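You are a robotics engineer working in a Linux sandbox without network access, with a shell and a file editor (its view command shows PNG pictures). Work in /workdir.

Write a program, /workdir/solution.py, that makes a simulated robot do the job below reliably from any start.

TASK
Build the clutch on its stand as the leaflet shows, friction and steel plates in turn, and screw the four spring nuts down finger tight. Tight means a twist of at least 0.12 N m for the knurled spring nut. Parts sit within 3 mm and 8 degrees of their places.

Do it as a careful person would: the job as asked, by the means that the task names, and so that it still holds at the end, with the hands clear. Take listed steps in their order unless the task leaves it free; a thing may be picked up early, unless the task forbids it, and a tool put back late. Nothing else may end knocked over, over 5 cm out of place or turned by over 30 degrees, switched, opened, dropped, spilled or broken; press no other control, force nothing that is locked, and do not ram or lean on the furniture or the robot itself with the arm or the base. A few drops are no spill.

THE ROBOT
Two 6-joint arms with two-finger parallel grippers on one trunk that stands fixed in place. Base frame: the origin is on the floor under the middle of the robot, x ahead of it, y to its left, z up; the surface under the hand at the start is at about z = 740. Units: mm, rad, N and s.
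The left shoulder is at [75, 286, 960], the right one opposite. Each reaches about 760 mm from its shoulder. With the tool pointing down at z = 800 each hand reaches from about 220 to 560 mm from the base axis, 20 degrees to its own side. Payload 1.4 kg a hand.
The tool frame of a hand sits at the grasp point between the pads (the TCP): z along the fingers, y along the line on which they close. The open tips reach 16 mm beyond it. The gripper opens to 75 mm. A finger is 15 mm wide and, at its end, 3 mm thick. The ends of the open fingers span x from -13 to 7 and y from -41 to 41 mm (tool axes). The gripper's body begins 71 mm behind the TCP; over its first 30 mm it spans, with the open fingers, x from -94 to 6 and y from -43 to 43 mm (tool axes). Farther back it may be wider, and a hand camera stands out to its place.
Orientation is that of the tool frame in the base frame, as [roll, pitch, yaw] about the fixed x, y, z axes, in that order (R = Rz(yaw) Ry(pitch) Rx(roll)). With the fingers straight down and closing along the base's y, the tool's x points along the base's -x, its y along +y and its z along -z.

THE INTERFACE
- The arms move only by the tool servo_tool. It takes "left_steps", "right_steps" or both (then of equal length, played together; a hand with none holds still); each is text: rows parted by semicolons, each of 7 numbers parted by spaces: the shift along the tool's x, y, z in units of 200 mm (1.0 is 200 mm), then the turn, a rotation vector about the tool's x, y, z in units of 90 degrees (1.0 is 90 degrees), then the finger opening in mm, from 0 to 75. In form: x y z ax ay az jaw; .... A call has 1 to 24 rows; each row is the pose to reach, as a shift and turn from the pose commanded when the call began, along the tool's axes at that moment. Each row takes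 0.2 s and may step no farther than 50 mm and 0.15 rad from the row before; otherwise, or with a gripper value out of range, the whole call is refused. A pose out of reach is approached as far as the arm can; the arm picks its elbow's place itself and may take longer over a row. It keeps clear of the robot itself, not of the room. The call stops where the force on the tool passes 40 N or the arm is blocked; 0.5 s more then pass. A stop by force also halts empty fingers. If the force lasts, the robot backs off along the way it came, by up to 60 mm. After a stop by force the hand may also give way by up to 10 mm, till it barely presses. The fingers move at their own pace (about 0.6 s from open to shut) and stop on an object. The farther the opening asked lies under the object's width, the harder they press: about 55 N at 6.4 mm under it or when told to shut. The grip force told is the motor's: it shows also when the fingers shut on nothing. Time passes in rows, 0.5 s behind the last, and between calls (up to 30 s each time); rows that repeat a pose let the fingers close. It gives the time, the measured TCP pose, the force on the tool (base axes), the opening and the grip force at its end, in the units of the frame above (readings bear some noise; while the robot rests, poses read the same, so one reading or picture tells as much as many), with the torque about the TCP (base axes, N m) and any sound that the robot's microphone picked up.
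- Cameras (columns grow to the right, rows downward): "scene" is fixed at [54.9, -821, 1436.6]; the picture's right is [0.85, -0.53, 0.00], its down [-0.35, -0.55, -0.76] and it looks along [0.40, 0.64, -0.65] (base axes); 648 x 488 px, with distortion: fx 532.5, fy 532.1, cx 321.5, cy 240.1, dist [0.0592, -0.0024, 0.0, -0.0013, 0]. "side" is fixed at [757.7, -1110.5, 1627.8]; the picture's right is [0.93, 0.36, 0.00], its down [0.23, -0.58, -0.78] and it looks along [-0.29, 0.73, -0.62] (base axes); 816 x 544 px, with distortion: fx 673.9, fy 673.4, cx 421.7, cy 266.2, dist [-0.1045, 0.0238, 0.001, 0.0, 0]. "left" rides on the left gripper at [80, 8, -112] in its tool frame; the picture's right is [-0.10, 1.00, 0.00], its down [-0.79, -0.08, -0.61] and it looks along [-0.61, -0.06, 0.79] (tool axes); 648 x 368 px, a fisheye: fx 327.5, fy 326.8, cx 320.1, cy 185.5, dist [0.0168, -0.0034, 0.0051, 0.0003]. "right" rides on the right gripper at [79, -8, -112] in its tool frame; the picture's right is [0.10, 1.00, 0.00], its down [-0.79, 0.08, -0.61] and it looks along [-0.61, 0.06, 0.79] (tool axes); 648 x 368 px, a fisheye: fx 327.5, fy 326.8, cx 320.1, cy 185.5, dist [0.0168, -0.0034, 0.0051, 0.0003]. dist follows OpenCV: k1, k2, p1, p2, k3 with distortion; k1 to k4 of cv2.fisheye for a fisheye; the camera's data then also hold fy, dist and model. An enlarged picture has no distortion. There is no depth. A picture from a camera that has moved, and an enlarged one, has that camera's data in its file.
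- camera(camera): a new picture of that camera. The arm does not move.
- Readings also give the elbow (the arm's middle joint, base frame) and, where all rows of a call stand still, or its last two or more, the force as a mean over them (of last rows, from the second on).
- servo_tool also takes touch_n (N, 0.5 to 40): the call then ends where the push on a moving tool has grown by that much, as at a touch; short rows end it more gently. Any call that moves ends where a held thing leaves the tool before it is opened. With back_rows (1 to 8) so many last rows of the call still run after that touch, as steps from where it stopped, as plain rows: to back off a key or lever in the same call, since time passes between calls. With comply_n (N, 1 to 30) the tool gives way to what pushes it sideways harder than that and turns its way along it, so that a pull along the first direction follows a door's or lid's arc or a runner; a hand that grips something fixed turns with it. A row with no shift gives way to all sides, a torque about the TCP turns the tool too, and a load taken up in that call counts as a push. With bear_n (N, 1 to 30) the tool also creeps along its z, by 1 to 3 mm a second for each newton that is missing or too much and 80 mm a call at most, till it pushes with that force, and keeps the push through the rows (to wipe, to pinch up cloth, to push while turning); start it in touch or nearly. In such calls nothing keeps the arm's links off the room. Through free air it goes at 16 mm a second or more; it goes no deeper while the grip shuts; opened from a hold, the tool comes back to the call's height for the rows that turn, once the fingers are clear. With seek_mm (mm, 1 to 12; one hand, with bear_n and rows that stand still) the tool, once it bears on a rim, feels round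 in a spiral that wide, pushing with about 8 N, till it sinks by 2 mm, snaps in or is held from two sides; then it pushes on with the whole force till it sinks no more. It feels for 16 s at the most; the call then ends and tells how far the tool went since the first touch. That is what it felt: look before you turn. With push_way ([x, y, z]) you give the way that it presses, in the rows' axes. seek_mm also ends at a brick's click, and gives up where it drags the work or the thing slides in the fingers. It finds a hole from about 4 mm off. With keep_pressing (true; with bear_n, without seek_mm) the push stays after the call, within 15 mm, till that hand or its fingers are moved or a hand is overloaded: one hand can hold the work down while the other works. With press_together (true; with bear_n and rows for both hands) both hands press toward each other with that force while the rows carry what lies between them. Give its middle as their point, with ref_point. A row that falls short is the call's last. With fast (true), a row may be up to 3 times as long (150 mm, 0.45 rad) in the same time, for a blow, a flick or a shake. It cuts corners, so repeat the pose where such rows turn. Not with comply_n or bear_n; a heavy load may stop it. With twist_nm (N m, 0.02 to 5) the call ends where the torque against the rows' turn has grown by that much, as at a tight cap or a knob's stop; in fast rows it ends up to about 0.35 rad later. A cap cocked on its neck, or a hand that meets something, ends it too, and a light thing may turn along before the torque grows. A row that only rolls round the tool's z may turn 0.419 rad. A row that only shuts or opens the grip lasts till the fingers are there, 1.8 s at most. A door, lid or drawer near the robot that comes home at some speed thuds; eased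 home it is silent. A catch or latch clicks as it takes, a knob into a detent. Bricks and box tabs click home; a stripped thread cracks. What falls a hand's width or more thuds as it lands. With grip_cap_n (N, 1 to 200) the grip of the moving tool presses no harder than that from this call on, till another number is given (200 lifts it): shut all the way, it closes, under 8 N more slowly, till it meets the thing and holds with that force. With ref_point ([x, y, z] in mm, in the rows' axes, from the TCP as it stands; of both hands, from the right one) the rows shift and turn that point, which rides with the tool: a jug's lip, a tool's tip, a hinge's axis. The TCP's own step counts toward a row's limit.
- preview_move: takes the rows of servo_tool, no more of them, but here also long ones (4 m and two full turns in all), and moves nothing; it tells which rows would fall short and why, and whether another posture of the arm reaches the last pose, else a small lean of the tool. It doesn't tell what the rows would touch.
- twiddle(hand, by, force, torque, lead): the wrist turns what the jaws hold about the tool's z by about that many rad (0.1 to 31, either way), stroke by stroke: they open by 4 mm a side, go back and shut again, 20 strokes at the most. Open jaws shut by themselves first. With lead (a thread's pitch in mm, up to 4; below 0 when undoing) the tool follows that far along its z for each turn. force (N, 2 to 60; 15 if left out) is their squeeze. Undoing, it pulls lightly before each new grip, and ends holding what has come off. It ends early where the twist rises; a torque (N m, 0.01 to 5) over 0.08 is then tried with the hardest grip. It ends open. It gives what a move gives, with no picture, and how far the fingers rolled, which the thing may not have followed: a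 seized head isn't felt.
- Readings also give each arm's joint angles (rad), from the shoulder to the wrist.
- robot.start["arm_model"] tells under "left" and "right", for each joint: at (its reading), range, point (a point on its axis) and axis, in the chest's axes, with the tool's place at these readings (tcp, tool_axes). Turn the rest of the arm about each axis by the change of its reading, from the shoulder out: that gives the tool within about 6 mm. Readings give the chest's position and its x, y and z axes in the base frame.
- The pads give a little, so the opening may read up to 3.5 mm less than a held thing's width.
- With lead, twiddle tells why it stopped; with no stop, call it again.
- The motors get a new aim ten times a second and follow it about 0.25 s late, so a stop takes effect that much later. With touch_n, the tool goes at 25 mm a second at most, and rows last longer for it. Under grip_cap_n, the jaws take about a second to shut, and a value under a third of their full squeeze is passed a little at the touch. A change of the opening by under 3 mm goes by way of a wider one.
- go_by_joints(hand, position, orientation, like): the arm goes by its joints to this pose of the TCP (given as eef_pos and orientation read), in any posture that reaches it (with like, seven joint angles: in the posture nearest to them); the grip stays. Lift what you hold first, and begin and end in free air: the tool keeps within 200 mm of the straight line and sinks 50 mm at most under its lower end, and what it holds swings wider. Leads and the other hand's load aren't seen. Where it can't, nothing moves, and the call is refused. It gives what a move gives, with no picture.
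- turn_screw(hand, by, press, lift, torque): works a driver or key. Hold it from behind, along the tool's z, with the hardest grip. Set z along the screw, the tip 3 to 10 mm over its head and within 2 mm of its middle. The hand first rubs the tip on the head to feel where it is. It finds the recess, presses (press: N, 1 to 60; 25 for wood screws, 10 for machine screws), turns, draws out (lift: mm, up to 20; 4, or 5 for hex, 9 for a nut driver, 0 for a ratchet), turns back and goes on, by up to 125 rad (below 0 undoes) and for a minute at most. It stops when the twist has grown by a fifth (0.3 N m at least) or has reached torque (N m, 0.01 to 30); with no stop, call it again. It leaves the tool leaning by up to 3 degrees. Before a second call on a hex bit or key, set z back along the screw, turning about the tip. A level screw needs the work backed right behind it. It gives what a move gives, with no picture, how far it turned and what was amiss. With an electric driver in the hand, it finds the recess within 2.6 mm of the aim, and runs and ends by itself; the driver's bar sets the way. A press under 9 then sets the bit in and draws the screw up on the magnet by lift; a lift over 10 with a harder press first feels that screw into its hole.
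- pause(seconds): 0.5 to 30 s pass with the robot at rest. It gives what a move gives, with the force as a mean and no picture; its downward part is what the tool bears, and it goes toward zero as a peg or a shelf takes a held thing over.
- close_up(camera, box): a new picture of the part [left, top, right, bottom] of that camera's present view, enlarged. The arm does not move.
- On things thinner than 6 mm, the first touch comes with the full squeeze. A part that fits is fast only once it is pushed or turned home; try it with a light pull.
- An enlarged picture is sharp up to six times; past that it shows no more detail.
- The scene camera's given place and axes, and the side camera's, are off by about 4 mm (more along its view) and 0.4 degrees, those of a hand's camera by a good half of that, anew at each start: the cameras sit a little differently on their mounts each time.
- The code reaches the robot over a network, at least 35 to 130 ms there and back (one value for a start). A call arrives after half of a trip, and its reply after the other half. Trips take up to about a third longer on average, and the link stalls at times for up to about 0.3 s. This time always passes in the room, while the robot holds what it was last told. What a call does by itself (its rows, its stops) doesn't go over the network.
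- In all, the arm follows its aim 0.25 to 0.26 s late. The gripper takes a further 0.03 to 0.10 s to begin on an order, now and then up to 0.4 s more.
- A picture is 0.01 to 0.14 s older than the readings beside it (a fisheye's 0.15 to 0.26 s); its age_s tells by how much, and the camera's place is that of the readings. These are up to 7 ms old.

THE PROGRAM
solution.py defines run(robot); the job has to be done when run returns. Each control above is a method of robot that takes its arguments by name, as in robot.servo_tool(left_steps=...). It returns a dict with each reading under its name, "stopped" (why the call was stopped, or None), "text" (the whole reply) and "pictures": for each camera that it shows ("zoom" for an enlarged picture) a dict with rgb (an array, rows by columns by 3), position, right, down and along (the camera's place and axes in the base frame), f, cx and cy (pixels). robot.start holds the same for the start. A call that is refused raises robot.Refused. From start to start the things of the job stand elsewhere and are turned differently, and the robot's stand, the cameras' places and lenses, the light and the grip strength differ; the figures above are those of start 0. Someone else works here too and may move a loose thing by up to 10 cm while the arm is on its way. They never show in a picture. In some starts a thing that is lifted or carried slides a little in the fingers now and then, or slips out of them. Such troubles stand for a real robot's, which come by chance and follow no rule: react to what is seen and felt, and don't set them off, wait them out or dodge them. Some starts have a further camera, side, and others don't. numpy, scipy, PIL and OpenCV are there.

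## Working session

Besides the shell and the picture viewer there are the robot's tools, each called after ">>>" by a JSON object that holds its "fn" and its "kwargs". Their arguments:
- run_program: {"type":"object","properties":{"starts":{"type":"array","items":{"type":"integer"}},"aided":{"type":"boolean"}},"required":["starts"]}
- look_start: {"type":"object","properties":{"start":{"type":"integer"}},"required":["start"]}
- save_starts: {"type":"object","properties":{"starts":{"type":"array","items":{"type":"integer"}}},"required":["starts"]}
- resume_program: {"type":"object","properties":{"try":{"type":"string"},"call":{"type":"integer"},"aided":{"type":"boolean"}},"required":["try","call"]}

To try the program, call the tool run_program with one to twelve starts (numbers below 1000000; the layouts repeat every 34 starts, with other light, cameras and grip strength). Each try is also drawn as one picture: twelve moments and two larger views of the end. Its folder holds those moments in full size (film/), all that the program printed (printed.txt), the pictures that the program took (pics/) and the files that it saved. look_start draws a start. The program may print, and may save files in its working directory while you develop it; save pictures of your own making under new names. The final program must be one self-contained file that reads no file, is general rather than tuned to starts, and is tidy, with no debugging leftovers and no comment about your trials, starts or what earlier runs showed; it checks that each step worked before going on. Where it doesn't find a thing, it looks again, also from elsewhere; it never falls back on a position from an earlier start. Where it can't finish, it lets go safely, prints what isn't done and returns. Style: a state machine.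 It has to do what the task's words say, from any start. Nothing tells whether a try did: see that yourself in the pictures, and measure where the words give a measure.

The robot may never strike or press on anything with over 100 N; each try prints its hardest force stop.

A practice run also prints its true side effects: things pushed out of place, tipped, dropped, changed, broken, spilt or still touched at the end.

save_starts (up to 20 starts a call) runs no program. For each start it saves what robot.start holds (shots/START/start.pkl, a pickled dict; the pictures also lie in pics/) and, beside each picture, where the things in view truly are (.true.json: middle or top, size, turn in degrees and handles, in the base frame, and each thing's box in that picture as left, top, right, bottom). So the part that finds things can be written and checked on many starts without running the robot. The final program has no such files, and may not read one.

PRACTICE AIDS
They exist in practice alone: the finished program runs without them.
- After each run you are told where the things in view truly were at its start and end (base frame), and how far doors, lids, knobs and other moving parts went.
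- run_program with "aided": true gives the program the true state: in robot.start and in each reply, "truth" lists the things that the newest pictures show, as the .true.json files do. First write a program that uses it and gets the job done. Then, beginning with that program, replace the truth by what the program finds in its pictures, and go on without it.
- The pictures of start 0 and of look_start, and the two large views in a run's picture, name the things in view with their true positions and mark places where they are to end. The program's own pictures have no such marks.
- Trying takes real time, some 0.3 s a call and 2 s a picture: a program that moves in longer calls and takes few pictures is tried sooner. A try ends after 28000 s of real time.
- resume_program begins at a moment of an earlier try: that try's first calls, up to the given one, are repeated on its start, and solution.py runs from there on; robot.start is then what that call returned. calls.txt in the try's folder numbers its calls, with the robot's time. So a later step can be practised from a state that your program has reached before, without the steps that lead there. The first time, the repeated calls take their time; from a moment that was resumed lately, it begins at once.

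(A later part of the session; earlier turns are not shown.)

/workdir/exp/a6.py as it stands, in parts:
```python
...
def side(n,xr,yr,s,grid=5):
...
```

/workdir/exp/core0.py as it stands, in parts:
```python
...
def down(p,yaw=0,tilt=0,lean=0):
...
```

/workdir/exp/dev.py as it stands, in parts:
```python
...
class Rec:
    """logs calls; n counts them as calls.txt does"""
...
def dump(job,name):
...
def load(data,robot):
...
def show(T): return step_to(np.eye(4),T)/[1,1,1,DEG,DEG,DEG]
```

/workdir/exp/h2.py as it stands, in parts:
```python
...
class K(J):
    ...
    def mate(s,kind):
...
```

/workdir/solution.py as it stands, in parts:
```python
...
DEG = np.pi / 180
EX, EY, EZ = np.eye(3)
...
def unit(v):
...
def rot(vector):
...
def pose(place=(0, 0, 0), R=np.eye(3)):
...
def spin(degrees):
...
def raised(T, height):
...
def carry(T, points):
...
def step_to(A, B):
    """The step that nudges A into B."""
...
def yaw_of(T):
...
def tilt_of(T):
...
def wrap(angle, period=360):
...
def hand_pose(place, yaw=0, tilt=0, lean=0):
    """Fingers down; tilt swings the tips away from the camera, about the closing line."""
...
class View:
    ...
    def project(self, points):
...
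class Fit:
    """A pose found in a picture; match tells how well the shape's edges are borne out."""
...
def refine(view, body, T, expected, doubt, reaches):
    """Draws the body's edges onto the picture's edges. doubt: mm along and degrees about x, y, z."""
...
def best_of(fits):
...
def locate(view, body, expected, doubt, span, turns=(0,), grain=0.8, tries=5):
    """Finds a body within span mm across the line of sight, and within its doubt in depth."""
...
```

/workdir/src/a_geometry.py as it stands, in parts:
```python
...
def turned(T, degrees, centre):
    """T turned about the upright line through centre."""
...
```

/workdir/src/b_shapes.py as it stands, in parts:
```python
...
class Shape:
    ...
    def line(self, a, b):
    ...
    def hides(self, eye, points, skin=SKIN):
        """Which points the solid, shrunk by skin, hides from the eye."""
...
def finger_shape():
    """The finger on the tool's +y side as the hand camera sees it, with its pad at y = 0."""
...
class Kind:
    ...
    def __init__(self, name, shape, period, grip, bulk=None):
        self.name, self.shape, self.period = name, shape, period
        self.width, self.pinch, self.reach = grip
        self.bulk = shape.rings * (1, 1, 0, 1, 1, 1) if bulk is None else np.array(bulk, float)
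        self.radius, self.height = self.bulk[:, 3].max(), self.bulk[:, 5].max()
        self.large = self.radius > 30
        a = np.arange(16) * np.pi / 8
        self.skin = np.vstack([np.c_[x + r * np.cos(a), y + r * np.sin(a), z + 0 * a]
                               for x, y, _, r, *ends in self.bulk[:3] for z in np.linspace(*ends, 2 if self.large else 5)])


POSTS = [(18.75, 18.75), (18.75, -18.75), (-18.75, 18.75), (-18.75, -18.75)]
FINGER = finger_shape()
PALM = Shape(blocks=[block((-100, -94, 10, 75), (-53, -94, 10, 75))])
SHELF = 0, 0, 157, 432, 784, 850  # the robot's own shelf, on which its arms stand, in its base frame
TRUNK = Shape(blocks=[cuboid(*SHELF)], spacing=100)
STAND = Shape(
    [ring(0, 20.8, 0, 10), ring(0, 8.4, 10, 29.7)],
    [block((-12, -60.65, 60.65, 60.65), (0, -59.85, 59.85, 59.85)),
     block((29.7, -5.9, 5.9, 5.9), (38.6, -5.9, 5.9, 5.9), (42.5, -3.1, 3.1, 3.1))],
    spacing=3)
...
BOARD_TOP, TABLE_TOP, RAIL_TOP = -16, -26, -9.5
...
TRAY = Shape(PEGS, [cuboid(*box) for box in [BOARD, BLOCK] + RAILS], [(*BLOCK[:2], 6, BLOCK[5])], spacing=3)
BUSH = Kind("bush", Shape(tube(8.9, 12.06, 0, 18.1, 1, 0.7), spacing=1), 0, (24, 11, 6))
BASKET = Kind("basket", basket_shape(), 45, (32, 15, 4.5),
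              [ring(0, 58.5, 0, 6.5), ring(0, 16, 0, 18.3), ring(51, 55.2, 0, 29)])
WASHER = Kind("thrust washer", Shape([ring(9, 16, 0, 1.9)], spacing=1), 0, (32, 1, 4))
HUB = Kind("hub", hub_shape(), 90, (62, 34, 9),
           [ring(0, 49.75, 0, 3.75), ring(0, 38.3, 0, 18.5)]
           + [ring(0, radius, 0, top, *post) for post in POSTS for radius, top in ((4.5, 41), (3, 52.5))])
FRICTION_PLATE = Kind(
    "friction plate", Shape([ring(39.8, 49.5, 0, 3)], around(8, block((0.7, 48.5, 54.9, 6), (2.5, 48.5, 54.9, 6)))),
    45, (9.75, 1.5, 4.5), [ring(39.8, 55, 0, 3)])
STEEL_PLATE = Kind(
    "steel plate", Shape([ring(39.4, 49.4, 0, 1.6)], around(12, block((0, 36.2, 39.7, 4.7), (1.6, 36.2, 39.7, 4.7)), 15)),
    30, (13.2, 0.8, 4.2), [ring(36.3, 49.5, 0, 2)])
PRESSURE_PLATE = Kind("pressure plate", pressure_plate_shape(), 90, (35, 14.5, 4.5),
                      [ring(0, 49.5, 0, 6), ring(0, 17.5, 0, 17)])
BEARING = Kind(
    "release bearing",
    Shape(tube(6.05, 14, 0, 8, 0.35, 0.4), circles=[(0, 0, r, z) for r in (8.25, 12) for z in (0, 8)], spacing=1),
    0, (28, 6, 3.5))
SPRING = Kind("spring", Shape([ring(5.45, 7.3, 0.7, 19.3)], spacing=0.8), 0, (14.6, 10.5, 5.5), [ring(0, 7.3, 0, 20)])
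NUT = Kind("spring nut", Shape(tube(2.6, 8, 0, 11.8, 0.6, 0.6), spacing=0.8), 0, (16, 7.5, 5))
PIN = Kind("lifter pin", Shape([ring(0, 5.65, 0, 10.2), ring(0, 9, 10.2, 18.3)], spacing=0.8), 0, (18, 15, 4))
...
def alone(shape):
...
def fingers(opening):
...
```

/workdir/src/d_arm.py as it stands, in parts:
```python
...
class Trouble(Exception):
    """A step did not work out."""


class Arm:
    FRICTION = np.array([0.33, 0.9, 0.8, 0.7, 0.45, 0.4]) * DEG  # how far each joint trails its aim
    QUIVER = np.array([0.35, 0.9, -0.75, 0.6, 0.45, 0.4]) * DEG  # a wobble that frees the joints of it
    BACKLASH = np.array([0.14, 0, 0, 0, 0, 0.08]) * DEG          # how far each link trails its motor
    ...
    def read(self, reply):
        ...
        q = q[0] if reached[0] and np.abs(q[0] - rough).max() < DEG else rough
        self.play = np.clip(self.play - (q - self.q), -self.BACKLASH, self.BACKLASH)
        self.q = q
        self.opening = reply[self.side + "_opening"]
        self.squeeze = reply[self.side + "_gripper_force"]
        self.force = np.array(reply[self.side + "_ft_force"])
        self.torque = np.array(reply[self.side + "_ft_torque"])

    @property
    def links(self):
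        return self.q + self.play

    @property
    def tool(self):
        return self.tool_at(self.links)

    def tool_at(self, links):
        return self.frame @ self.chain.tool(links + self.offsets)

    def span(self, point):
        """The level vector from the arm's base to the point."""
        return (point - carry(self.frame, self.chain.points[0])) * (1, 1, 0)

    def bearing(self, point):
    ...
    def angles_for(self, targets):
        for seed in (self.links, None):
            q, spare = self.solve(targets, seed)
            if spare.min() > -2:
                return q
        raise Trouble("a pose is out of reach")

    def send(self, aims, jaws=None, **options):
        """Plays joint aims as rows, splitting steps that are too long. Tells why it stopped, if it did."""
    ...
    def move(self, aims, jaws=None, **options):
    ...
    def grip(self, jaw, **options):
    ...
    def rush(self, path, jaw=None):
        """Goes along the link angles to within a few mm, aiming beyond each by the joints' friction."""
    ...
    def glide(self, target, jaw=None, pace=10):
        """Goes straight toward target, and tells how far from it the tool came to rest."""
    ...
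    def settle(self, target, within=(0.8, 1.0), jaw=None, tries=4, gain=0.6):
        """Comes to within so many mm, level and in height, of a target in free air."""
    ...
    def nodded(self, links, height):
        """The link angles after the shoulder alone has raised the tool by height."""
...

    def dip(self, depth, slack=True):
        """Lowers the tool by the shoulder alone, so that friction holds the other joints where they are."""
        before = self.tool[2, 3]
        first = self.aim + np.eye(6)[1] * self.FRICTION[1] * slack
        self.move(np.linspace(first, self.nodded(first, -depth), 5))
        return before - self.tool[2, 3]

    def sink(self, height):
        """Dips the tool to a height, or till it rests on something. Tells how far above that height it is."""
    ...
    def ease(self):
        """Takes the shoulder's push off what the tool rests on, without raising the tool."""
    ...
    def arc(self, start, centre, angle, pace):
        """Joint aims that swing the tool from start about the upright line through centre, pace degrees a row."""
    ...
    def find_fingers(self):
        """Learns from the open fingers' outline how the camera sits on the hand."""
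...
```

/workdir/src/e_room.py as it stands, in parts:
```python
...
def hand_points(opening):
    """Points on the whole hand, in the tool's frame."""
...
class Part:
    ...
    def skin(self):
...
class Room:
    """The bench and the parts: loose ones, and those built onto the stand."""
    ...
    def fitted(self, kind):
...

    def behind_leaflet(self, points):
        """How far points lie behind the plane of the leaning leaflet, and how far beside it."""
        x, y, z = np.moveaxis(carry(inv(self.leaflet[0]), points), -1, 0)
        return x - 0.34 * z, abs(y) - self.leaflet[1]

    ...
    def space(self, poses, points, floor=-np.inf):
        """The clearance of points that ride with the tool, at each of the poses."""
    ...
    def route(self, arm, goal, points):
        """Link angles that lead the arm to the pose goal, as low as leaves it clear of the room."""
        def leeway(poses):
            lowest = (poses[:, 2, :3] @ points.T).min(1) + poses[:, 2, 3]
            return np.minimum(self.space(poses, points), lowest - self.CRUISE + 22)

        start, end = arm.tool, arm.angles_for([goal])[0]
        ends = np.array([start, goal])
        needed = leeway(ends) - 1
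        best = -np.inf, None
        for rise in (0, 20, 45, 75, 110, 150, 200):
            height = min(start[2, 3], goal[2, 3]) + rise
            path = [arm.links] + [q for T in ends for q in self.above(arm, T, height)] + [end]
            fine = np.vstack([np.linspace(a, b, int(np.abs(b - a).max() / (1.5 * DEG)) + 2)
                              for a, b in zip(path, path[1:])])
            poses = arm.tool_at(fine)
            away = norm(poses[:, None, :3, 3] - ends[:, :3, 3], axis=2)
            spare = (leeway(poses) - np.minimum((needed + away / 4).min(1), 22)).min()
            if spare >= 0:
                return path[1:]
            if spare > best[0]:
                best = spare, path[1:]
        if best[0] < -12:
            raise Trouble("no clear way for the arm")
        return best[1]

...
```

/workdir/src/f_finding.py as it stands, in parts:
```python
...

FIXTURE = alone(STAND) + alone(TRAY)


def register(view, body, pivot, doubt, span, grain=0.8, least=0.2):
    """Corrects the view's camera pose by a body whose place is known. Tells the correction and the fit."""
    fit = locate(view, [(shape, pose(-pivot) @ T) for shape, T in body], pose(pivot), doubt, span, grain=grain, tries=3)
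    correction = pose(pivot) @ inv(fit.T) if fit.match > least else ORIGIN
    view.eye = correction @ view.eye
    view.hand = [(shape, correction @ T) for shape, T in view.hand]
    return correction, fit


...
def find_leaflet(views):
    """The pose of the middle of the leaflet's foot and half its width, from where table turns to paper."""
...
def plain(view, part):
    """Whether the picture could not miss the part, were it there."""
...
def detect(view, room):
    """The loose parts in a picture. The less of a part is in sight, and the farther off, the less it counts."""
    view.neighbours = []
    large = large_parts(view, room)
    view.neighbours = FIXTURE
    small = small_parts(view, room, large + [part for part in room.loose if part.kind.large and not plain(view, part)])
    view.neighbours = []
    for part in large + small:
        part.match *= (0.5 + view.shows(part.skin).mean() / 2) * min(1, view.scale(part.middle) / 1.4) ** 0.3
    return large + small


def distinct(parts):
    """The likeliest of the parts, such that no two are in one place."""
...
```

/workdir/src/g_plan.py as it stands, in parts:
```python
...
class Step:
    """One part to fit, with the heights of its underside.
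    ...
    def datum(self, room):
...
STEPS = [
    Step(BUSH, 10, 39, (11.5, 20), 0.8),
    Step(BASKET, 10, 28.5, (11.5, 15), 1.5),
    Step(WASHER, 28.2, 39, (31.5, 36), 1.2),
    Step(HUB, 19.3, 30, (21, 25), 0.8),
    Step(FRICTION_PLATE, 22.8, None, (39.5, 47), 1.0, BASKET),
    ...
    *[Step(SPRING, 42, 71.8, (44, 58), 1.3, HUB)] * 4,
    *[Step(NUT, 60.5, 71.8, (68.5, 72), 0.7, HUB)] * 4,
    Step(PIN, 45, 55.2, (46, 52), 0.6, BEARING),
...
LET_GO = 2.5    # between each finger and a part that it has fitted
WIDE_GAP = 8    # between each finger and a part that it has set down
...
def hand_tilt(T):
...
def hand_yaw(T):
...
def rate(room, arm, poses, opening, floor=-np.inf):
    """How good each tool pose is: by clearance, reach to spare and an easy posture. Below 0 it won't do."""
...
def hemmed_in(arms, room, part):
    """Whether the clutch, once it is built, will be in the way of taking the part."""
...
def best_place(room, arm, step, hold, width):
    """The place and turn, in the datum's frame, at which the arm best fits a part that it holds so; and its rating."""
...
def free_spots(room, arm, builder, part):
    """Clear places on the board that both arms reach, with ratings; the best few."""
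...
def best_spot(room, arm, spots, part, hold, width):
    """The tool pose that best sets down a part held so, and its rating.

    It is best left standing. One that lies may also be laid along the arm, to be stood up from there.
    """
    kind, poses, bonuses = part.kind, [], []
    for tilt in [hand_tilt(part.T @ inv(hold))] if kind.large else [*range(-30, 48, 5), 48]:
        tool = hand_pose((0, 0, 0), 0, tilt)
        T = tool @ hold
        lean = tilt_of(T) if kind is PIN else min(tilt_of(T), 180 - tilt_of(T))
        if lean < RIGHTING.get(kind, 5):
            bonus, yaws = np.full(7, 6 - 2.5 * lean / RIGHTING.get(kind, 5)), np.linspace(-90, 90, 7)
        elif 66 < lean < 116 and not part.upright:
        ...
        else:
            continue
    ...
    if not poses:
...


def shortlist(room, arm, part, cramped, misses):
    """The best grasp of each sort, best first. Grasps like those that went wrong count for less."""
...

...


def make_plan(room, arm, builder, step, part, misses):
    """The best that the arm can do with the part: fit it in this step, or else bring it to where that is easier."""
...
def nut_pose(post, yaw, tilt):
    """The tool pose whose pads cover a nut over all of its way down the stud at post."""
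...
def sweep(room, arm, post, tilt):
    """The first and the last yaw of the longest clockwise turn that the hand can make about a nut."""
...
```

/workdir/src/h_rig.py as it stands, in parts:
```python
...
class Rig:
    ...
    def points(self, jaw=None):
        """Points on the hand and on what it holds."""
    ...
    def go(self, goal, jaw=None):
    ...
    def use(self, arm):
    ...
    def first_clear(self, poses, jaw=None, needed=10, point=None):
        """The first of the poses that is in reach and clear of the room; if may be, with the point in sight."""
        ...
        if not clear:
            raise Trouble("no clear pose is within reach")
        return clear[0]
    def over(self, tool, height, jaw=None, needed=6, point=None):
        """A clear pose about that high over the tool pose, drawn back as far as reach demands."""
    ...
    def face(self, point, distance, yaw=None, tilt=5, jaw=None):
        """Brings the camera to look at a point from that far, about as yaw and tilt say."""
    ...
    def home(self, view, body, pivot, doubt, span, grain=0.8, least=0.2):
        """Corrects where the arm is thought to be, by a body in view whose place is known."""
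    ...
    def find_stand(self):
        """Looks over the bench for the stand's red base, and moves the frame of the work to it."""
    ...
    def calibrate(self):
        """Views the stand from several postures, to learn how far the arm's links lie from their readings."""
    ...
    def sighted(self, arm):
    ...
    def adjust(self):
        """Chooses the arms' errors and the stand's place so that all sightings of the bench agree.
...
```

```bash
cd /workdir; cat > src/i_hand.py <<'EOF'


# ---------------------------------------------------------------------------
# Handiwork: taking a part, setting it down, bringing it into its place, and turning a nut.
# ---------------------------------------------------------------------------

class Fitter(Rig):
    LIGHT_GRIP = NUT.width - 2.5  # the pads slip on a nut that has come home
    CLEAR_OF_NUT = NUT.width + 9
    THREAD = 67                   # the height at which a nut meets the thread of its stud
    TWIST = 0.2                   # N m, well over what counts as tight

    def __init__(self, robot):
        super().__init__(robot)
        self.width = 0  # of the held part, between the pads

    def home_on_part(self, part, doubt, span):
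        """Whether the part is seen where it is thought to be, or can't be seen from here at all."""
        view = self.arm.look(part.middle, part.kind.radius + span + 4)
        eye, middle = carry(inv(self.arm.frame), [view.eye[:3, 3], part.middle])
        if TRUNK.hides(eye, middle[None])[0]:
            return True
        view.neighbours = self.room.assembly + alone(TRAY)
        return self.home(view, [(part.kind.shape, part.T)], part.middle, doubt, span, part.kind.grain)

    def take(self, part, grasp):
        """Closes in on the part by eye, grips it and lifts it."""
        arm, tool = self.arm, part.T @ grasp.local
        vantage = self.over(tool, 75 if part.kind.large else 45, grasp.opening, point=part.middle)
        self.go(vantage, grasp.opening)
        arm.settle(vantage, tries=1)
        if not self.home_on_part(part, [10, 10, 4, 1, 1, 6], 15):
            raise Trouble("the %s is not where it was" % part.kind.name)
        tips = carry(tool, hand_points(0))[:, 2].min()
        hover = raised(tool, np.clip(part.skin[:, 2].max() + 4 - tips, 7, 14))
        for _ in range(3):
            arm.settle(hover, (1.5, 2), tries=2)
            if not self.home_on_part(part, [3, 3, 2, 1, 1, 3], 5):
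                raise Trouble("the %s has moved" % part.kind.name)
            if norm((arm.tool - hover)[:2, 3]) < 2.5:
                break
        arm.settle(arm.poised(tool, 4), (1.5, 1.5), tries=2)
        if arm.sink(tool[2, 3]) > 6.5:
            raise Trouble("the fingers do not get down beside the %s" % part.kind.name)
        arm.grip(max(0, grasp.width - 10))
        if not grasp.width - 4.5 < arm.opening < grasp.width + 4:
            arm.grip(grasp.opening)
            raise Trouble("the fingers missed the %s" % part.kind.name)
        if not part.upright:
            part.T = turned(part.T, wrap(hand_yaw(tool) - part.heading, 90), part.middle)
        self.room.loose.remove(part)
        self.held, self.hold, self.width = part, inv(arm.tool) @ part.T, grasp.width
        lifted = self.over(tool, 45, needed=-5)
        arm.rush(arm.line(lifted, 2))
        arm.glide(lifted)
        arm.sag = (arm.angles_for([lifted])[0] - arm.links) * part.kind.large
        self.see_hold()

    def holding(self):
        return self.held is not None and self.arm.opening > self.width - 5 and self.arm.squeeze > 8

    def see_hold(self):
        """Measures how the part sits between the fingers."""
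        arm, kind = self.arm, self.held.kind
        if not self.holding():
            raise Trouble("the %s has slipped out" % kind.name)
        self.held.T = arm.tool @ self.hold
        view, body = arm.look(self.held.middle, kind.radius + 14), alone(kind.shape)
        lean = 1.5 if self.held.upright else 4
        fit = locate(view, body, self.held.T, [3, 3, 3, lean, lean, 4], 4, grain=kind.grain)
        if fit.match < 0.3:
            swings = [arm.tool @ pose(R=rot(EY * a * DEG)) @ self.hold for a in range(-24, 25, 8)]
            slid = best_of(locate(view, body, T, [8, 8, 3, 5, 5, 5], 12, grain=kind.grain) for T in swings)
            fit = slid if slid.match > 1.25 * fit.match else fit
        if fit.match < 0.15:
            raise Trouble("the %s is not to be seen in the hand" % kind.name)
        self.held.T, self.hold = fit.T, inv(arm.tool) @ fit.T

    def has_slid(self, view):
        """Whether the picture shows the held part elsewhere than it was."""
        if not self.holding():
            return True
        body, T = alone(self.held.kind.shape), self.arm.tool @ self.hold
        view.blockers = []
        stays = refine(view, body, T, T, [0.3] * 6, (2, 2))
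        moves = locate(view, body, T, [3, 3, 1, 2, 2, 2], 5, tries=2)
        return moves.match > 1.3 * stays.match and norm(np.subtract(*view.project([T[:3, 3], moves.T[:3, 3]]))) > 4

    def let_go(self, gap):
        self.arm.grip(self.width + 2 * gap)
        self.held, self.arm.sag = None, np.zeros(6)

    def withdraw(self):
        """Raises the hand straight out from among the parts."""
        arm = self.arm
        lowest = carry(arm.tool, self.points())[:, 2].min()
        clear = self.room.top + 8 if norm(arm.tool[:2, 3]) < 110 else Room.CRUISE
        if lowest < clear:
            arm.glide(self.over(arm.tool, clear - lowest, needed=-20))

    def set_down(self, spot):
        """Lowers the held part onto the board at the tool pose spot, and leaves it there."""
        arm, part = self.arm, self.held
        above = self.over(spot, 30)
        self.go(above)
        arm.settle(above, tries=1)
        arm.settle(arm.poised(spot, 8), (3, 2), tries=2)
        arm.dip(6)
        while arm.tool[2, 3] > spot[2, 3] - 10 and arm.dip(3, False) > 1.2:
            pass
        arm.ease()
        part.T = arm.tool @ self.hold
        self.let_go(WIDE_GAP)
        if part.lean < 45:
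            part.T = pose((*part.middle[:2], BOARD_TOP)) @ spin(yaw_of(part.T))
        self.room.loose.append(part)
        self.withdraw()

    def see_site(self, doubt=(5, 5, 5, 1, 1, 1), radius=85):
        """A picture of the clutch, by which the arm learns where it is."""
        view = self.arm.look(EZ * min(self.room.top - 15, 45), radius)
        if self.held:
            view.blockers.append((self.held.kind.shape, self.arm.tool @ self.hold))
        body = self.room.assembly + [(part.kind.shape, part.T) for part in self.room.loose if part.on_stand]
        for span in (2 * doubt[0], 30):
            if self.home(view, body, 25 * EZ, doubt, span, least=0.13):
                return view
        raise Trouble("the clutch is not to be seen")

    def see_mate(self, view, mate):
        """Finds how a part has shifted and turned within its play. What rides on the hub goes with it."""
        built = self.room.built
        body = [part for part in built if part.kind is mate or mate is HUB and part.kind is NUT]
        view.neighbours = alone(STAND) + [(part.kind.shape, part.T) for part in built if part not in body]
        T = body[0].T
        shapes = [(part.kind.shape, inv(T) @ part.T) for part in body]
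        fit = best_of(refine(view, shapes, T @ spin(turn), T, [0.5, 0.5, 0.1, 0.05, 0.05, 3], (6, 4, 2.5, 2))
                      for turn in ((0, -3, 3, -6, 6) if mate.period else (0,)))
        view.neighbours = []
        if fit.match > 0.2 and fit.count > 30:
            shift = pose((*fit.T[:2, 3], T[2, 3])) @ spin(yaw_of(fit.T)) @ inv(T)
            for part in built:
                if part in body or mate is HUB and part.kind in (PRESSURE_PLATE, SPRING):
                    part.T = shift @ part.T

    def see_again(self):
        return self.see_site((1.5, 1.5, 1, 0.3, 0.3, 0.5), 70)

    def line_up(self, goal, within, drop):
        """Hovers so that a dip of the shoulder, by about drop, will bring the held part to the pose goal."""
        arm, aims = self.arm, []
        arm.settle(arm.poised(goal @ inv(self.hold), drop), (1, 1.5), tries=3)
        for attempt in range(14):
            if self.has_slid(self.see_again()):
                self.see_hold()
                aims = []
            tool = goal @ inv(self.hold)
            height = arm.tool[2, 3] - tool[2, 3]
            miss = (arm.tool_at(arm.nodded(arm.links, -height * bool(drop))) @ self.hold - goal)[:2, 3]
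            if norm(miss) < within * max(1, 0.5 + attempt / 8) and -2.5 < height - drop < 3 + drop:
                return
            aims.append(arm.nodded(arm.angles_for([tool])[0], drop))
            arm.settle(arm.tool_at(np.mean(aims[-3:], axis=0)), tries=1, gain=0.3)
        raise Trouble("the %s does not come to rest over its place" % self.held.kind.name)

    def enter(self, step, seat, release, twist):
        """Brings the held part past the rim at its gate. Where it lands on the rim, it tries a little to each side."""
        arm = self.arm
        for aside in ((0, 0), (1.3, 0), (-1.3, 0), (0, 1.3), (0, -1.3), (2.4, 0), (-2.4, 0)):
            gate = pose(carry(spin(hand_yaw(arm.tool)), (*aside, step.gate - step.seat))) @ seat
            self.line_up(gate, step.within, 3.5)
            arm.sink((gate @ inv(self.hold))[2, 3] + max(-6, release - step.gate - 1))
            if twist:
                start = raised(gate, release - step.gate) @ inv(self.hold)
                arm.move(arm.arc(start, seat[:3, 3], -twist, 8)[1:])
            if self.has_slid(self.see_again()):
                self.see_hold()
            if (arm.tool @ self.hold)[2, 3] < max(step.gate - 3.5, release + 2.5):
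                return pose((*(arm.tool @ self.hold)[:2, 3], step.seat), seat[:3, :3]) @ spin(-twist)
            arm.ease()
            arm.glide(raised(arm.tool, step.gate + 4 - (arm.tool @ self.hold)[2, 3]))
        raise Trouble("the %s does not go in" % step.kind.name)

    def straddle(self, nut, yaw, tilt):
        """Lowers the open fingers about a nut on its stud. Tells where the stud is."""
        arm, hub = self.arm, self.room.fitted(HUB)[0]
        on_hub = inv(hub.T) @ nut.T
        above = self.over(nut_pose(nut.middle, yaw, tilt), 30, self.CLEAR_OF_NUT)
        self.go(above, self.CLEAR_OF_NUT)
        arm.settle(above, tries=1)
        self.see_mate(self.see_site(), HUB)
        nut.T = hub.T @ on_hub
        tool = nut_pose(nut.middle, yaw, tilt)
        arm.settle(raised(tool, 16), (1.5, 2), tries=2)
        self.see_again()
        if norm(arm.settle(tool, (1.2, 1.5), tries=3)) > 5:
            raise Trouble("the fingers do not get down beside the nut")
        return nut.T[:3, 3]

    def stroke(self, start, post, angle, jaw, pace, **options):
        """Swings the open hand back to start, grips the nut and turns it clockwise. Tells why it stopped, if it did."""
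        arm = self.arm
        behind = wrap(hand_yaw(start) - hand_yaw(arm.tool))
        back, forth = arm.arc(turned(start, -behind, post), post, behind, 17), arm.arc(start, post, -angle, pace)
        rest = (back[-1] + forth[0]) / 2
        arm.move([arm.aim] + back[1:] + [rest, rest], [self.CLEAR_OF_NUT] * (len(back) + 1) + [jaw], fast=True)
        if abs(arm.opening - NUT.width) > 3.5 and jaw < NUT.width - 5:
            raise Trouble("the fingers missed the nut")
        return arm.send(forth[1:] + forth[-1:], **options)
EOF
cat > src/j_job.py <<'EOF'


# ---------------------------------------------------------------------------
# The job, as a state machine. Each state's method returns the next state.
# ---------------------------------------------------------------------------

class State(Enum):
    PREPARE = auto()  # learn how the cameras and arms sit, and where the stand is
    SURVEY = auto()   # look over the bench for the parts
    CHOOSE = auto()   # choose the next part, the arm and the grasp
    LOOK = auto()     # look closely at that part and what is about it
    PICK = auto()     # take it
    STAGE = auto()    # set it down where it can be taken better
    FIT = auto()      # put it in its place on the stand
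    CHECK = auto()    # see whether it sits there
    SCREW = auto()    # turn a nut down till it is tight
    RECOVER = auto()  # get the hand free after a trouble
    FINISH = auto()   # let go, clear the hands away and report
    DONE = auto()


class Job(Fitter):
    PATIENCE = 14  # troubles borne in one step

    def __init__(self, robot):
        super().__init__(robot)
        self.plan = None
        self.placed = None  # the part that was let go on the stand, until it is seen to sit there
        self.tight = False  # whether that part is a nut whose twist has risen
        self.fresh = []     # the parts in the last close look
        self.hints = []     # places at which to look first for a lost part
        self.misses = []    # the grasps that were tried in this step
        self.troubles = self.looks = self.surveys = 0

    @property
    def step(self):
        return STEPS[len(self.room.built)]

    def needed(self, kind):
        return sum(step.kind is kind for step in STEPS[len(self.room.built):])

    def known(self, kind):
        return [part for part in self.room.loose if part.kind is kind]

    def run(self, state=State.PREPARE):
        while state is not State.DONE:
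            state = self.advance(state)

    def advance(self, state):
        try:
            state = getattr(self, state.name.lower())()
        except (Trouble, self.robot.Refused) as trouble:
            print("%s: %s" % (state.name.capitalize(), trouble))
            self.troubles += 1
            state = State.RECOVER
        return State.FINISH if self.troubles > self.PATIENCE and state is not State.DONE else state

    def prepare(self):
        if not self.sightings:
            for arm in self.arms:
                arm.find_fingers()
            self.use(self.arms[1 - self.troubles % 2])
            self.find_stand()
        self.room.leaflet = UNSEEN_LEAFLET
        for arm in sorted(self.arms, key=lambda arm: arm is not self.arm):
            self.use(arm)
            self.calibrate()
        return State.SURVEY

    def glance(self, point, distance, yaw=None):
        """A wide picture of the bench about a point, or None if the arm can't get there."""
        try:
            self.face(point, distance, yaw, 0, 75)
        except Unreachable:
            return None
        view = self.arm.look()
        if self.home(view, self.room.fixture, point, [10, 10, 4, 1, 1, 1.5], 25, 1.5) and not self.surveys:
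            self.sightings.append((self.arm, self.arm.links, inv(view.eye), point, 0.5))
        return view

    def notice(self, view):
        """Takes what a picture shows into the list of loose parts. Tells which parts are new in it."""
        room, found, kept = self.room, detect(view, self.room), []
        for part in room.loose:
            if plain(view, part) and not part.on_stand:
                part.match /= 2
        for part in distinct(found + room.loose):
            lacking = sum(other.kind is part.kind for other in kept) < self.needed(part.kind)
            if part.match > (0.2 if lacking else 0.5):
                kept.append(part)
        room.loose = kept
        return [part for part in found if part in kept]

    def viewpoints(self):
        """Where to look, and with which arm: at the hints, then along the bench; more finely after the first time."""
        for point in self.hints:
            for yaw in (-35, 35):
                arm = min(self.arms, key=lambda arm: norm(arm.span(point)) - 100 * (arm is self.arm))
                yield arm, point, 330, arm.bearing(point) + yaw
        xs, ys, distance = ((-230, -90, 70), (80, 240, 400), 280) if self.surveys else ((-165, 30), (110, 330), 370)
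        for arm in sorted(self.arms, key=lambda arm: arm is not self.arm):
            for k, y in enumerate(ys):
                for x in xs[::(-1) ** k]:
                    yield arm, np.array([x, y if arm is self.left else -y, BOARD_TOP]), distance, 0

    def survey(self):
        views = []
        for arm, point, distance, yaw in self.viewpoints():
            self.use(arm)
            view = self.glance(point, distance, yaw)
            if view and not self.surveys:
                views.append(view)
            elif view:
                self.fresh = self.notice(view) * (self.looks > 2)
                if all(len(self.known(step.kind)) >= self.needed(step.kind) for step in STEPS):
                    break
        if views:
            self.adjust()
            self.room.leaflet = find_leaflet(views) or UNSEEN_LEAFLET
            for view in views:
                self.notice(view)
        self.hints, self.surveys = [], self.surveys + 1
        return State.CHOOSE

    def candidates(self):
        """Lists of the parts to take next, the most urgent first."""
        room, due = self.room, self.known(self.step.kind)
        astray = [part for part in room.loose if part.on_stand]
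        if astray:
            yield astray
            return
        if self.step.kind is BASKET and self.troubles < 5:
            yield [part for part in room.loose if not part.kind.large and part.middle[0] > -20
                   and norm(part.middle) < 200 and hemmed_in(self.arms, room, part)]
        yield due
        yield [part for part in room.loose if part not in due and any(
            norm(part.middle - other.middle) < part.kind.radius + other.kind.radius + 45 for other in due)]

    def choose(self):
        if len(self.room.built) == len(STEPS):
            return State.FINISH
        for parts in self.candidates():
            plans = [make_plan(self.room, arm, self.builder, self.step, part, self.misses)
                     for part in parts for arm in self.arms]
            plans = [plan for plan in plans if plan.grasp]
            if plans:
                break
        else:
            print("Choose: no %s is seen within reach" % self.step.kind.name)
            self.troubles += 3
            return State.SURVEY

        def ready(plan):
            return plan.part.on_stand or plan.part in self.fresh and plan.arm is self.arm

        self.plan = max(plans, key=lambda plan: plan.rating + 3 * self.looks * ready(plan) + 2 * (plan.arm is self.arm))
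        return State.PICK if ready(self.plan) else State.LOOK

    def look(self):
        part, large = self.plan.part, self.plan.part.kind.large
        self.looks += 1
        self.troubles += self.looks > 4
        self.use(self.plan.arm)
        self.face(part.middle, 230 if large else 200, hand_yaw(part.T @ self.plan.grasp.local), 5, 75)
        view = self.arm.look(part.middle, 100 if large else 75)
        self.home(view, self.room.fixture, part.middle, [8, 8, 3, 0.5, 0.5, 1], 20, 1)
        self.room.loose.remove(part)
        self.fresh = self.notice(view)
        if any(other.kind is part.kind and norm(other.middle - part.middle) < 100 for other in self.fresh):
            return State.CHOOSE
        self.hints = [part.middle]
        return State.SURVEY

    def pick(self):
        plan = self.plan
        self.looks, self.fresh = 0, []
        self.misses.append((plan.arm, plan.part.T @ plan.grasp.local))
        self.troubles += len(self.misses) > 4
        self.use(plan.arm)
        self.take(plan.part, plan.grasp)
        return State.FIT if plan.spot is None else State.STAGE

    def stage(self):
        arm, room = self.arm, self.room
        arm.frame = arm.calibrated
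        self.held.T = arm.tool @ self.hold
        spots = free_spots(room, arm, self.builder, self.held)
        spot, _ = best_spot(room, arm, spots, self.held, self.hold, self.width)
        if spot is None:
            spot = any_spot(room, arm, spots, self.held, self.hold)
        self.set_down(spot)
        return State.CHOOSE

    def fit(self):
        arm, room, step, part = self.arm, self.room, self.step, self.held
        arm.frame = arm.calibrated
        place, rating = best_place(room, arm, step, self.hold, self.width)
        if rating <= 0:
            return State.STAGE

        def tool(height):
            return raised(step.datum(room), height - step.seat) @ place @ inv(self.hold)

        twist = 0
        if step.kind is NUT:
            post = (step.datum(room) @ place)[:3, 3]
            first, last = sweep(room, arm, post, hand_tilt(tool(0)))
            first = min(first, max(arm.bearing(post) + 30, last + 70))
            place, twist = place @ spin(first - hand_yaw(tool(0))), min(first - last, 70)
        vantage = above = tool(room.top + (22 if step.kind.large else 14))
        if step.kind in (BASKET, HUB, PRESSURE_PLATE):
            vantage = self.first_clear([above @ pose((0, y, z)) for z in (0, -20, -40) for y in (115, -115, 90, -90)])
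        self.go(vantage)
        arm.settle(vantage, tries=1)
        self.see_hold()
        view = self.see_site()
        if step.mate:
            self.see_mate(view, step.mate)
        if vantage is not above:
            arm.settle(tool(room.top + 20), tries=1)

        heights = np.arange(step.release[0], step.release[1] + 0.1, 0.5)
        clear = room.space([tool(height) for height in heights], hand_points(self.width + 2 * LET_GO)) > 1.2
        release = heights[clear.argmax() if clear.any() else -1]
        seat = step.datum(room) @ place
        if step.gate is None:
            self.line_up(raised(seat, release + 1 - step.seat), step.within, 0)
        else:
            entered = self.enter(step, seat, release, twist)
            if (arm.tool @ self.hold)[2, 3] > release + 2.5:
                arm.glide(raised(entered, release - step.seat) @ inv(self.hold), pace=4)
            arm.ease()
        self.let_go(LET_GO)
        part.T, self.placed, self.tight = seat, part, False
        room.loose.append(part)
        self.withdraw()
        return State.CHECK

    def check(self):
        room, step, part = self.room, self.step, self.placed
        seat, fits = pose((*part.T[:2, 3], step.seat), part.T[:3, :3]), []
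        for turn in (0, 45, -45):
            self.face(part.middle, 200 if step.kind.large else 160, self.arm.bearing(part.middle) + turn,
                      10 if step.kind.large else 25, 75)
            view = self.see_site((6, 6, 4, 1, 1, 1))
            view.neighbours = room.assembly
            fits.append(find_placed(view, step, seat))
            if fits[-1].match > 0.25 and sits(step, seat, fits[-1].T, step.kind is NUT and not self.tight):
                break
        else:
            self.placed, fit = None, best_of(fits)
            part.T, part.match = fit.T, 1
            if fit.match > 0.25:
                raise Trouble("the %s is not seated" % step.kind.name)
            room.loose.remove(part)
            self.hints = [seat[:3, 3]]
            raise Trouble("the %s is not to be seen in its place" % step.kind.name)
        if step.kind is NUT and not self.tight:
            part.T = raised(seat, fits[-1].T[2, 3] - step.seat)
            return State.SCREW
        part.T = pose((*fits[-1].T[:2, 3], step.seat)) @ spin(yaw_of(fits[-1].T)) if step.kind.large else seat
        room.loose.remove(part)
        room.built.append(part)
        self.placed, self.misses, self.troubles = None, [], 0
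        return State.CHOOSE

    def screw(self):
        nut = self.placed
        ways = [(arm, tilt, *sweep(self.room, arm, nut.middle, tilt)) for arm in self.arms for tilt in range(0, 41, 10)]
        arm, tilt, first, last = max(ways, key=lambda way: way[2] - way[3] - way[1] / 2 + 20 * (way[0] is self.arm))
        angle = first - last
        if angle < 15:
            raise Trouble("the hand has no room to turn the nut")
        self.use(arm)
        arm.frame = arm.calibrated
        post = self.straddle(nut, (first + last) / 2, tilt)
        start = nut_pose(post, first, tilt)
        for _ in range(int(360 * (nut.T[2, 3] - self.step.seat) / PITCH / angle)):
            if self.stroke(start, post, angle, self.LIGHT_GRIP, 17, fast=True):
                raise Trouble("the hand met something while it turned the nut")
        for _ in range(int(1000 / angle)):
            if self.stroke(start, post, min(angle, 90), 0, 4, twist_nm=self.TWIST):
                self.tight = True
                break
        arm.grip(self.CLEAR_OF_NUT)
        nut.T = raised(nut.T, self.step.seat - nut.T[2, 3])
        self.withdraw()
        self.troubles += not self.tight
        return State.CHECK

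    def recover(self):
        self.fresh = []
        if self.held:
            self.arm.grip(self.arm.jaw)
            if not self.holding():
                self.hints = [np.r_[self.arm.tool[:2, 3], BOARD_TOP]]
                self.let_go(WIDE_GAP)
        elif self.placed and self.placed.kind is NUT:
            self.arm.grip(self.CLEAR_OF_NUT)
        self.withdraw()
        if self.held:
            return State.STAGE
        if self.placed:
            return State.CHECK
        if any(self.sighted(arm) < 2 for arm in self.arms):
            return State.PREPARE
        return State.SURVEY if self.hints or not self.surveys else State.CHOOSE

    def finish(self):
        for action in [self.stage] * self.holding() + [self.withdraw, self.park]:
            try:
                action()
            except (Trouble, self.robot.Refused) as trouble:
                print("Finish: %s" % trouble)
        left = [step.kind.name for step in STEPS[len(self.room.built):]]
        print("Not fitted: %s." % ", ".join(left) if left else "The clutch is built and its four nuts are tight.")
        return State.DONE


def run(robot):
    Job(robot).run()
EOF
python3 - <<'EOF'
import re
def sub(f,a,b,n=1):
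    s=open(f).read(); assert s.count(a)>=1,(f,a); open(f,'w').write(s.replace(a,b) if n==0 else s.replace(a,b,n))
sub('src/b_shapes.py',"        self.large = self.radius > 30\n","        self.large = self.radius > 30\n        self.grain = 1 if self.large else 0.5\n")
sub('src/b_shapes.py',"FINGER = finger_shape()\n","PITCH = 1  # of the studs on the hub's posts\nFINGER = finger_shape()\n")
sub('src/d_arm.py','''    """A step did not work out."""
''','''    """A step did not work out."""


class Unreachable(Trouble):
    """The arm can't get to a pose, and has not tried."""
''')
sub('src/d_arm.py','raise Trouble("a pose is out of reach")','raise Unreachable("a pose is out of reach")')
sub('src/d_arm.py','''    def dip(self, depth, slack=True):''','''    def poised(self, tool, height):
        """The pose from which a dip by height leads to the tool pose."""
        return self.tool_at(self.nodded(self.angles_for([tool])[0], height))

    def dip(self, depth, slack=True):''')
sub('src/e_room.py','raise Trouble("no clear way for the arm")','raise Unreachable("no clear way for the arm")')
sub('src/h_rig.py','raise Trouble("no clear pose is within reach")','raise Unreachable("no clear pose is within reach")')
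sub('src/e_room.py','''    @property
    def heading(self):''','''    @property
    def lean(self):
        """How far it is from standing. All small parts but the pin are alike at both ends."""
        return tilt_of(self.T) if self.kind is PIN or self.kind.large else min(tilt_of(self.T), 180 - tilt_of(self.T))

    @property
    def heading(self):''')
sub('src/e_room.py','''    def behind_leaflet(self, points):''','''    @property
    def fixture(self):
        return self.assembly + alone(TRAY)

    def behind_leaflet(self, points):''')
sub('src/i_hand.py',"self.room.assembly + alone(TRAY)","self.room.fixture")
sub('src/f_finding.py',"FIXTURE = alone(STAND) + alone(TRAY)\n","UNSEEN_LEAFLET = pose((115, 0, TABLE_TOP)), 440  # where it may be, at the worst\n")
sub('src/f_finding.py',"    view.neighbours = FIXTURE\n","    view.neighbours = room.fixture\n")
sub('src/f_finding.py',"    view.hand = [(shape, correction @ T) for shape, T in view.hand]\n","    view.hand, view.blockers = ([(shape, correction @ T) for shape, T in solids] for solids in (view.hand, view.blockers))\n")
sub('src/g_plan.py',"        lean = tilt_of(T) if kind is PIN else min(tilt_of(T), 180 - tilt_of(T))\n","        lean = Part(kind, T).lean\n")
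sub('src/g_plan.py',"*[Step(NUT, 60.5, 71.8, (68.5, 72), 0.7, HUB)] * 4","*[Step(NUT, 60.5, 71.8, (67, 67), 0.7, HUB)] * 4")
sub('src/g_plan.py','''def shortlist(''','''def any_spot(room, arm, spots, part, hold):
    """A tool pose that sets down a part held so, however it then comes to lie."""
    for point, _ in spots:
        for tilt in (hand_tilt(part.T @ inv(hold)), 15, 30, 0):
            tool = hand_pose(point, arm.bearing(point), tilt)
            bottom = carry(tool, np.vstack([hand_points(0), carry(hold, part.kind.skin)]))[:, 2].min()
            tool = pose(np.r_[(point - Part(part.kind, tool @ hold).middle)[:2], point[2] - bottom]) @ tool
            if rate(room, arm, [tool], 40, BOARD_TOP)[0] > 0:
                return tool
    raise Unreachable("there is no place to set the %s down" % part.kind.name)


def shortlist(''')
open('src/g_plan.py','a').write('''

def find_placed(view, step, seat):
    """The part that was let go over its seat, at whatever height it has come to rest.

    A picture tells a small part's distance poorly, so that is taken from the line that it is to sit on.
    """
    kind, fits = step.kind, [Fit(seat)]
    for height in np.arange(0, (step.gate or step.release[0]) - step.seat + 5, 5):
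        fit = locate(view, alone(kind.shape), raised(seat, height), [3, 3, 3, 3, 3, 4], 5,
                     (-4, 0, 4) if kind.period else (0,), tries=3)
        if not kind.large:
            sight = unit(Part(kind, fit.T).middle - view.eye[:3, 3])
            slide = (seat[:2, 3] - Part(kind, fit.T).middle[:2]) @ sight[:2] / (sight[:2] @ sight[:2])
            fit.T = pose(np.clip(slide, -4, 4) * sight) @ fit.T
        if fit.T[2, 3] > step.seat - 2.5:
            fits.append(fit)
    return best_of(fits)


def sits(step, seat, T, unscrewed):
    """Whether a part at T is in its seat; or on its way there, if it is a nut that is yet to be screwed down."""
    high = step.gate - 1.5 if unscrewed else step.seat + 2.5
    return norm((T - seat)[:2, 3]) < 2.5 and T[2, 3] < high and tilt_of(T) < (6 if step.kind.large else 9)
''')
sub('src/i_hand.py',"    THREAD = 67                   # the height at which a nut meets the thread of its stud\n","")
EOF
cat > exp/log.py <<'EOF'


# ----- development only: logging, snapshots, resuming -----
import json,glob
NAMES={'bronze bush':BUSH,'clutch basket':BASKET,'thrust washer':WASHER,'clutch hub':HUB,'friction plate':FRICTION_PLATE,'steel plate':STEEL_PLATE,'pressure plate':PRESSURE_PLATE,'release bearing':BEARING,'clutch spring':SPRING,'lifter pin':PIN,'knurled spring nut':NUT}
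class G: job=None; t0=time.time(); S=None; last=99; stop=None
def caller(skip=('home','see_again','w')):
    import sys
    f=sys._getframe(2); out=[]
    while f and len(out)<2:
        if f.f_code.co_name not in skip and not f.f_code.co_name.startswith('<'): out.append(f.f_code.co_name)
        f=f.f_back
    return '<'.join(out)
def true_of(kind,near,r=60):
    T=G.job.robot.truth
    if not T: return ''
    for t in T:
        if G.S is None and t['name']=='thrust washer': G.S=np.array([t['centre'][0]+187,t['centre'][1]-112,766.]); G.job.S=G.S
    if G.S is None: return ''
    c=[(np.array(t['centre'])-G.S,t) for t in T if NAMES.get(t['name']) is kind]
    c=sorted([x for x in c if norm(x[0]-near)<r],key=lambda x:norm(x[0]-near))[:1]
    return ' '.join('TRUE %s y%.0f t%.0f'%(p-EZ*kind.height/2,t['yaw'],t['tilt']) for p,t in c)
_look=Arm.look
def w(self,*a):
    v=_look(self,*a); j=G.job
    if j is not None:
        v.n=j.robot.n; p=j.robot.last['pictures']['zoom']
        cv2.imwrite('L%04d.jpg'%v.n,p['rgb'][...,::-1],[cv2.IMWRITE_JPEG_QUALITY,96,cv2.IMWRITE_JPEG_SAMPLING_FACTOR,cv2.IMWRITE_JPEG_SAMPLING_FACTOR_444])
        pickle.dump(dict(f=v.f,cx=v.centre[0],cy=v.centre[1],eye=v.eye,tool=self.tool,frame=self.frame,opening=self.opening,who=caller(),side=self.side,
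            held=j.held and (j.held.kind.name,j.hold),built=[(q.kind.name,q.T) for q in j.room.built],loose=[(q.kind.name,q.T,q.match) for q in j.room.loose],leaflet=j.room.leaflet,truth=j.robot.truth,args=a),open('L%04d.pk'%v.n,'wb'))
    return v
Arm.look=w
_register=register
def w(view,*a,**k):
    C,f=_register(view,*a,**k); j=G.job; s=''
    if j.held: T=C@j.arm.tool@j.hold; s='held %s %s'%(T[:3,3],true_of(j.held.kind,T[:3,3]))
    print('   L%d %s m=%.2f n=%d'%(view.n,caller(),f.match,f.count),step_to(pose(a[1]),f.T)/[1,1,1,DEG,DEG,DEG],s); return C,f
register=w
def wrapm(cls,name,after):
    old=getattr(cls,name)
    def w(self,*a,**k):
        before=dict(hold=getattr(self,'hold',None),T=[p.T for p in G.job.room.built]); r=old(self,*a,**k); after(self,r,before,*a,**k); return r
    setattr(cls,name,w)
def pp(p): return '%s%s t%.0f y%.0f m%.2f'%(p.kind.name.replace(' ','_'),p.middle.round(),tilt_of(p.T),yaw_of(p.T) if p.upright else p.heading,p.match)
wrapm(Fitter,'see_hold',lambda s,r,b:print('   L%d hold'%s.robot.n,step_to(s.arm.tool@b['hold'],s.held.T)/[1,1,1,DEG,DEG,DEG],'tilt %.1f open %.1f sq %.0f'%(tilt_of(s.held.T),s.arm.opening,s.arm.squeeze),true_of(s.held.kind,s.held.T[:3,3])))
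wrapm(Fitter,'see_mate',lambda s,r,b,v,m:print('   mate',m.name,[(step_to(T,p.T)/[1,1,1,DEG,DEG,DEG])[[0,1,5]] for T,p in zip(b['T'],s.room.built) if p.kind is m],[show(p.T)[[0,1,5]] for p in s.room.fitted(m)],true_of(m,EZ*30)))
wrapm(Fitter,'has_slid',lambda s,r,b,v:r and print('   SLID'))
wrapm(Fitter,'line_up',lambda s,r,b,goal,*a:print('   lined up',goal[:3,3],step_to(goal,s.arm.tool@s.hold)/[1,1,1,DEG,DEG,DEG]))
wrapm(Arm,'sink',lambda s,r,b,h:print('   sink left %.1f'%r,s.force))
wrapm(Fitter,'stroke',lambda s,r,b,start,post,angle,jaw,*a,**k:print('   stroke jaw %.0f'%jaw,r,'yaw %.0f of %.0f..%.0f'%(hand_yaw(s.arm.tool),hand_yaw(start),hand_yaw(start)-angle),(s.arm.tool-nut_pose(post,hand_yaw(s.arm.tool),hand_tilt(start)))[:3,3],'open %.1f sq %.0f tz %.2f'%(s.arm.opening,s.arm.squeeze,s.arm.torque[2]),s.arm.force,[l for l in s.robot.last['text'].split('\n') if 'sound' in l] or ''))
wrapm(Job,'notice',lambda s,r,b,v:print('   L%d found'%v.n,'; '.join(pp(p) for p in r)))
_let_go=Fitter.let_go
def w(s,gap):
    T=s.arm.tool@s.hold; print('   let go at',T[:3,3],'tilt %.0f'%tilt_of(T),s.arm.force); _let_go(s,gap)
Fitter.let_go=w
_find_placed=find_placed
def w(view,step,seat):
    f=_find_placed(view,step,seat); print('   L%d placed m=%.2f n=%d'%(view.n,f.match,f.count),step_to(seat,f.T)/[1,1,1,DEG,DEG,DEG],true_of(step.kind,f.T[:3,3]+EZ*step.kind.height/2,30)); return f
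find_placed=w
def drive(j,state):
    G.job=j; G.S=getattr(j,'S',None)
    while state is not State.DONE:
        j.n=j.robot.n; j.state=state.name; dump(j,'s%04d_%s.pkl'%(j.n,state.name))
        if len(j.room.built)>=G.last or G.stop and G.stop(j,state): print('STOP'); break
        extra=''
        if state in(State.LOOK,State.PICK):
            p=j.plan; T=p.part.T@p.grasp.local; extra='%s %s r%.0f yaw %.0f tilt %.0f w%.0f%s %s'%(p.arm.side,pp(p.part),p.rating,hand_yaw(T),hand_tilt(T),p.grasp.width,' stage' if p.spot is not None else '',true_of(p.part.kind,p.part.middle,25))
        print('[%d] t%.0f w%.0f #%d %s'%(j.n,j.robot.t,time.time()-G.t0,len(j.room.built),state.name),extra,flush=True)
        was=state; state=j.advance(state)
        if was is State.SURVEY: print('   known','; '.join(pp(p) for p in j.room.loose),'leaflet',show(j.room.leaflet[0])[[0,1,5]],round(j.room.leaflet[1]))
        if was is State.PREPARE: print('   calib',show(inv(j.room.trunk)),len(j.sightings),[a.offsets/DEG for a in j.arms])
    print('END built %d calls %d t %.0f wall %.0f'%(len(j.room.built),j.robot.n,j.robot.t,time.time()-G.t0))
def resume(robot,run,call):
    path=sorted(glob.glob('/workdir/runs/%03d_*/s%04d_*.pkl'%(run,call)),key=os.path.getmtime)[0] if isinstance(run,int) else sorted(glob.glob('/workdir/runs/%s/s%04d_*.pkl'%(run,call)),key=os.path.getmtime)[0]
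    robot=Rec(robot,call); j=load(open(path,'rb').read(),robot); G.job=j; G.S=getattr(j,'S',None); return j,State[j.state]
def run(robot):
    robot=Rec(robot); G.t0=time.time(); drive(Job(robot),State.PREPARE)
EOF
echo "
G.last=4" > exp/x.py; python3 build.py exp/dev.py exp/log.py exp/x.py; python3 -c "import solution"; python3 -m pyflakes solution.py 2>&1 | head
```

```text
python3.13: No module named pyflakes
```

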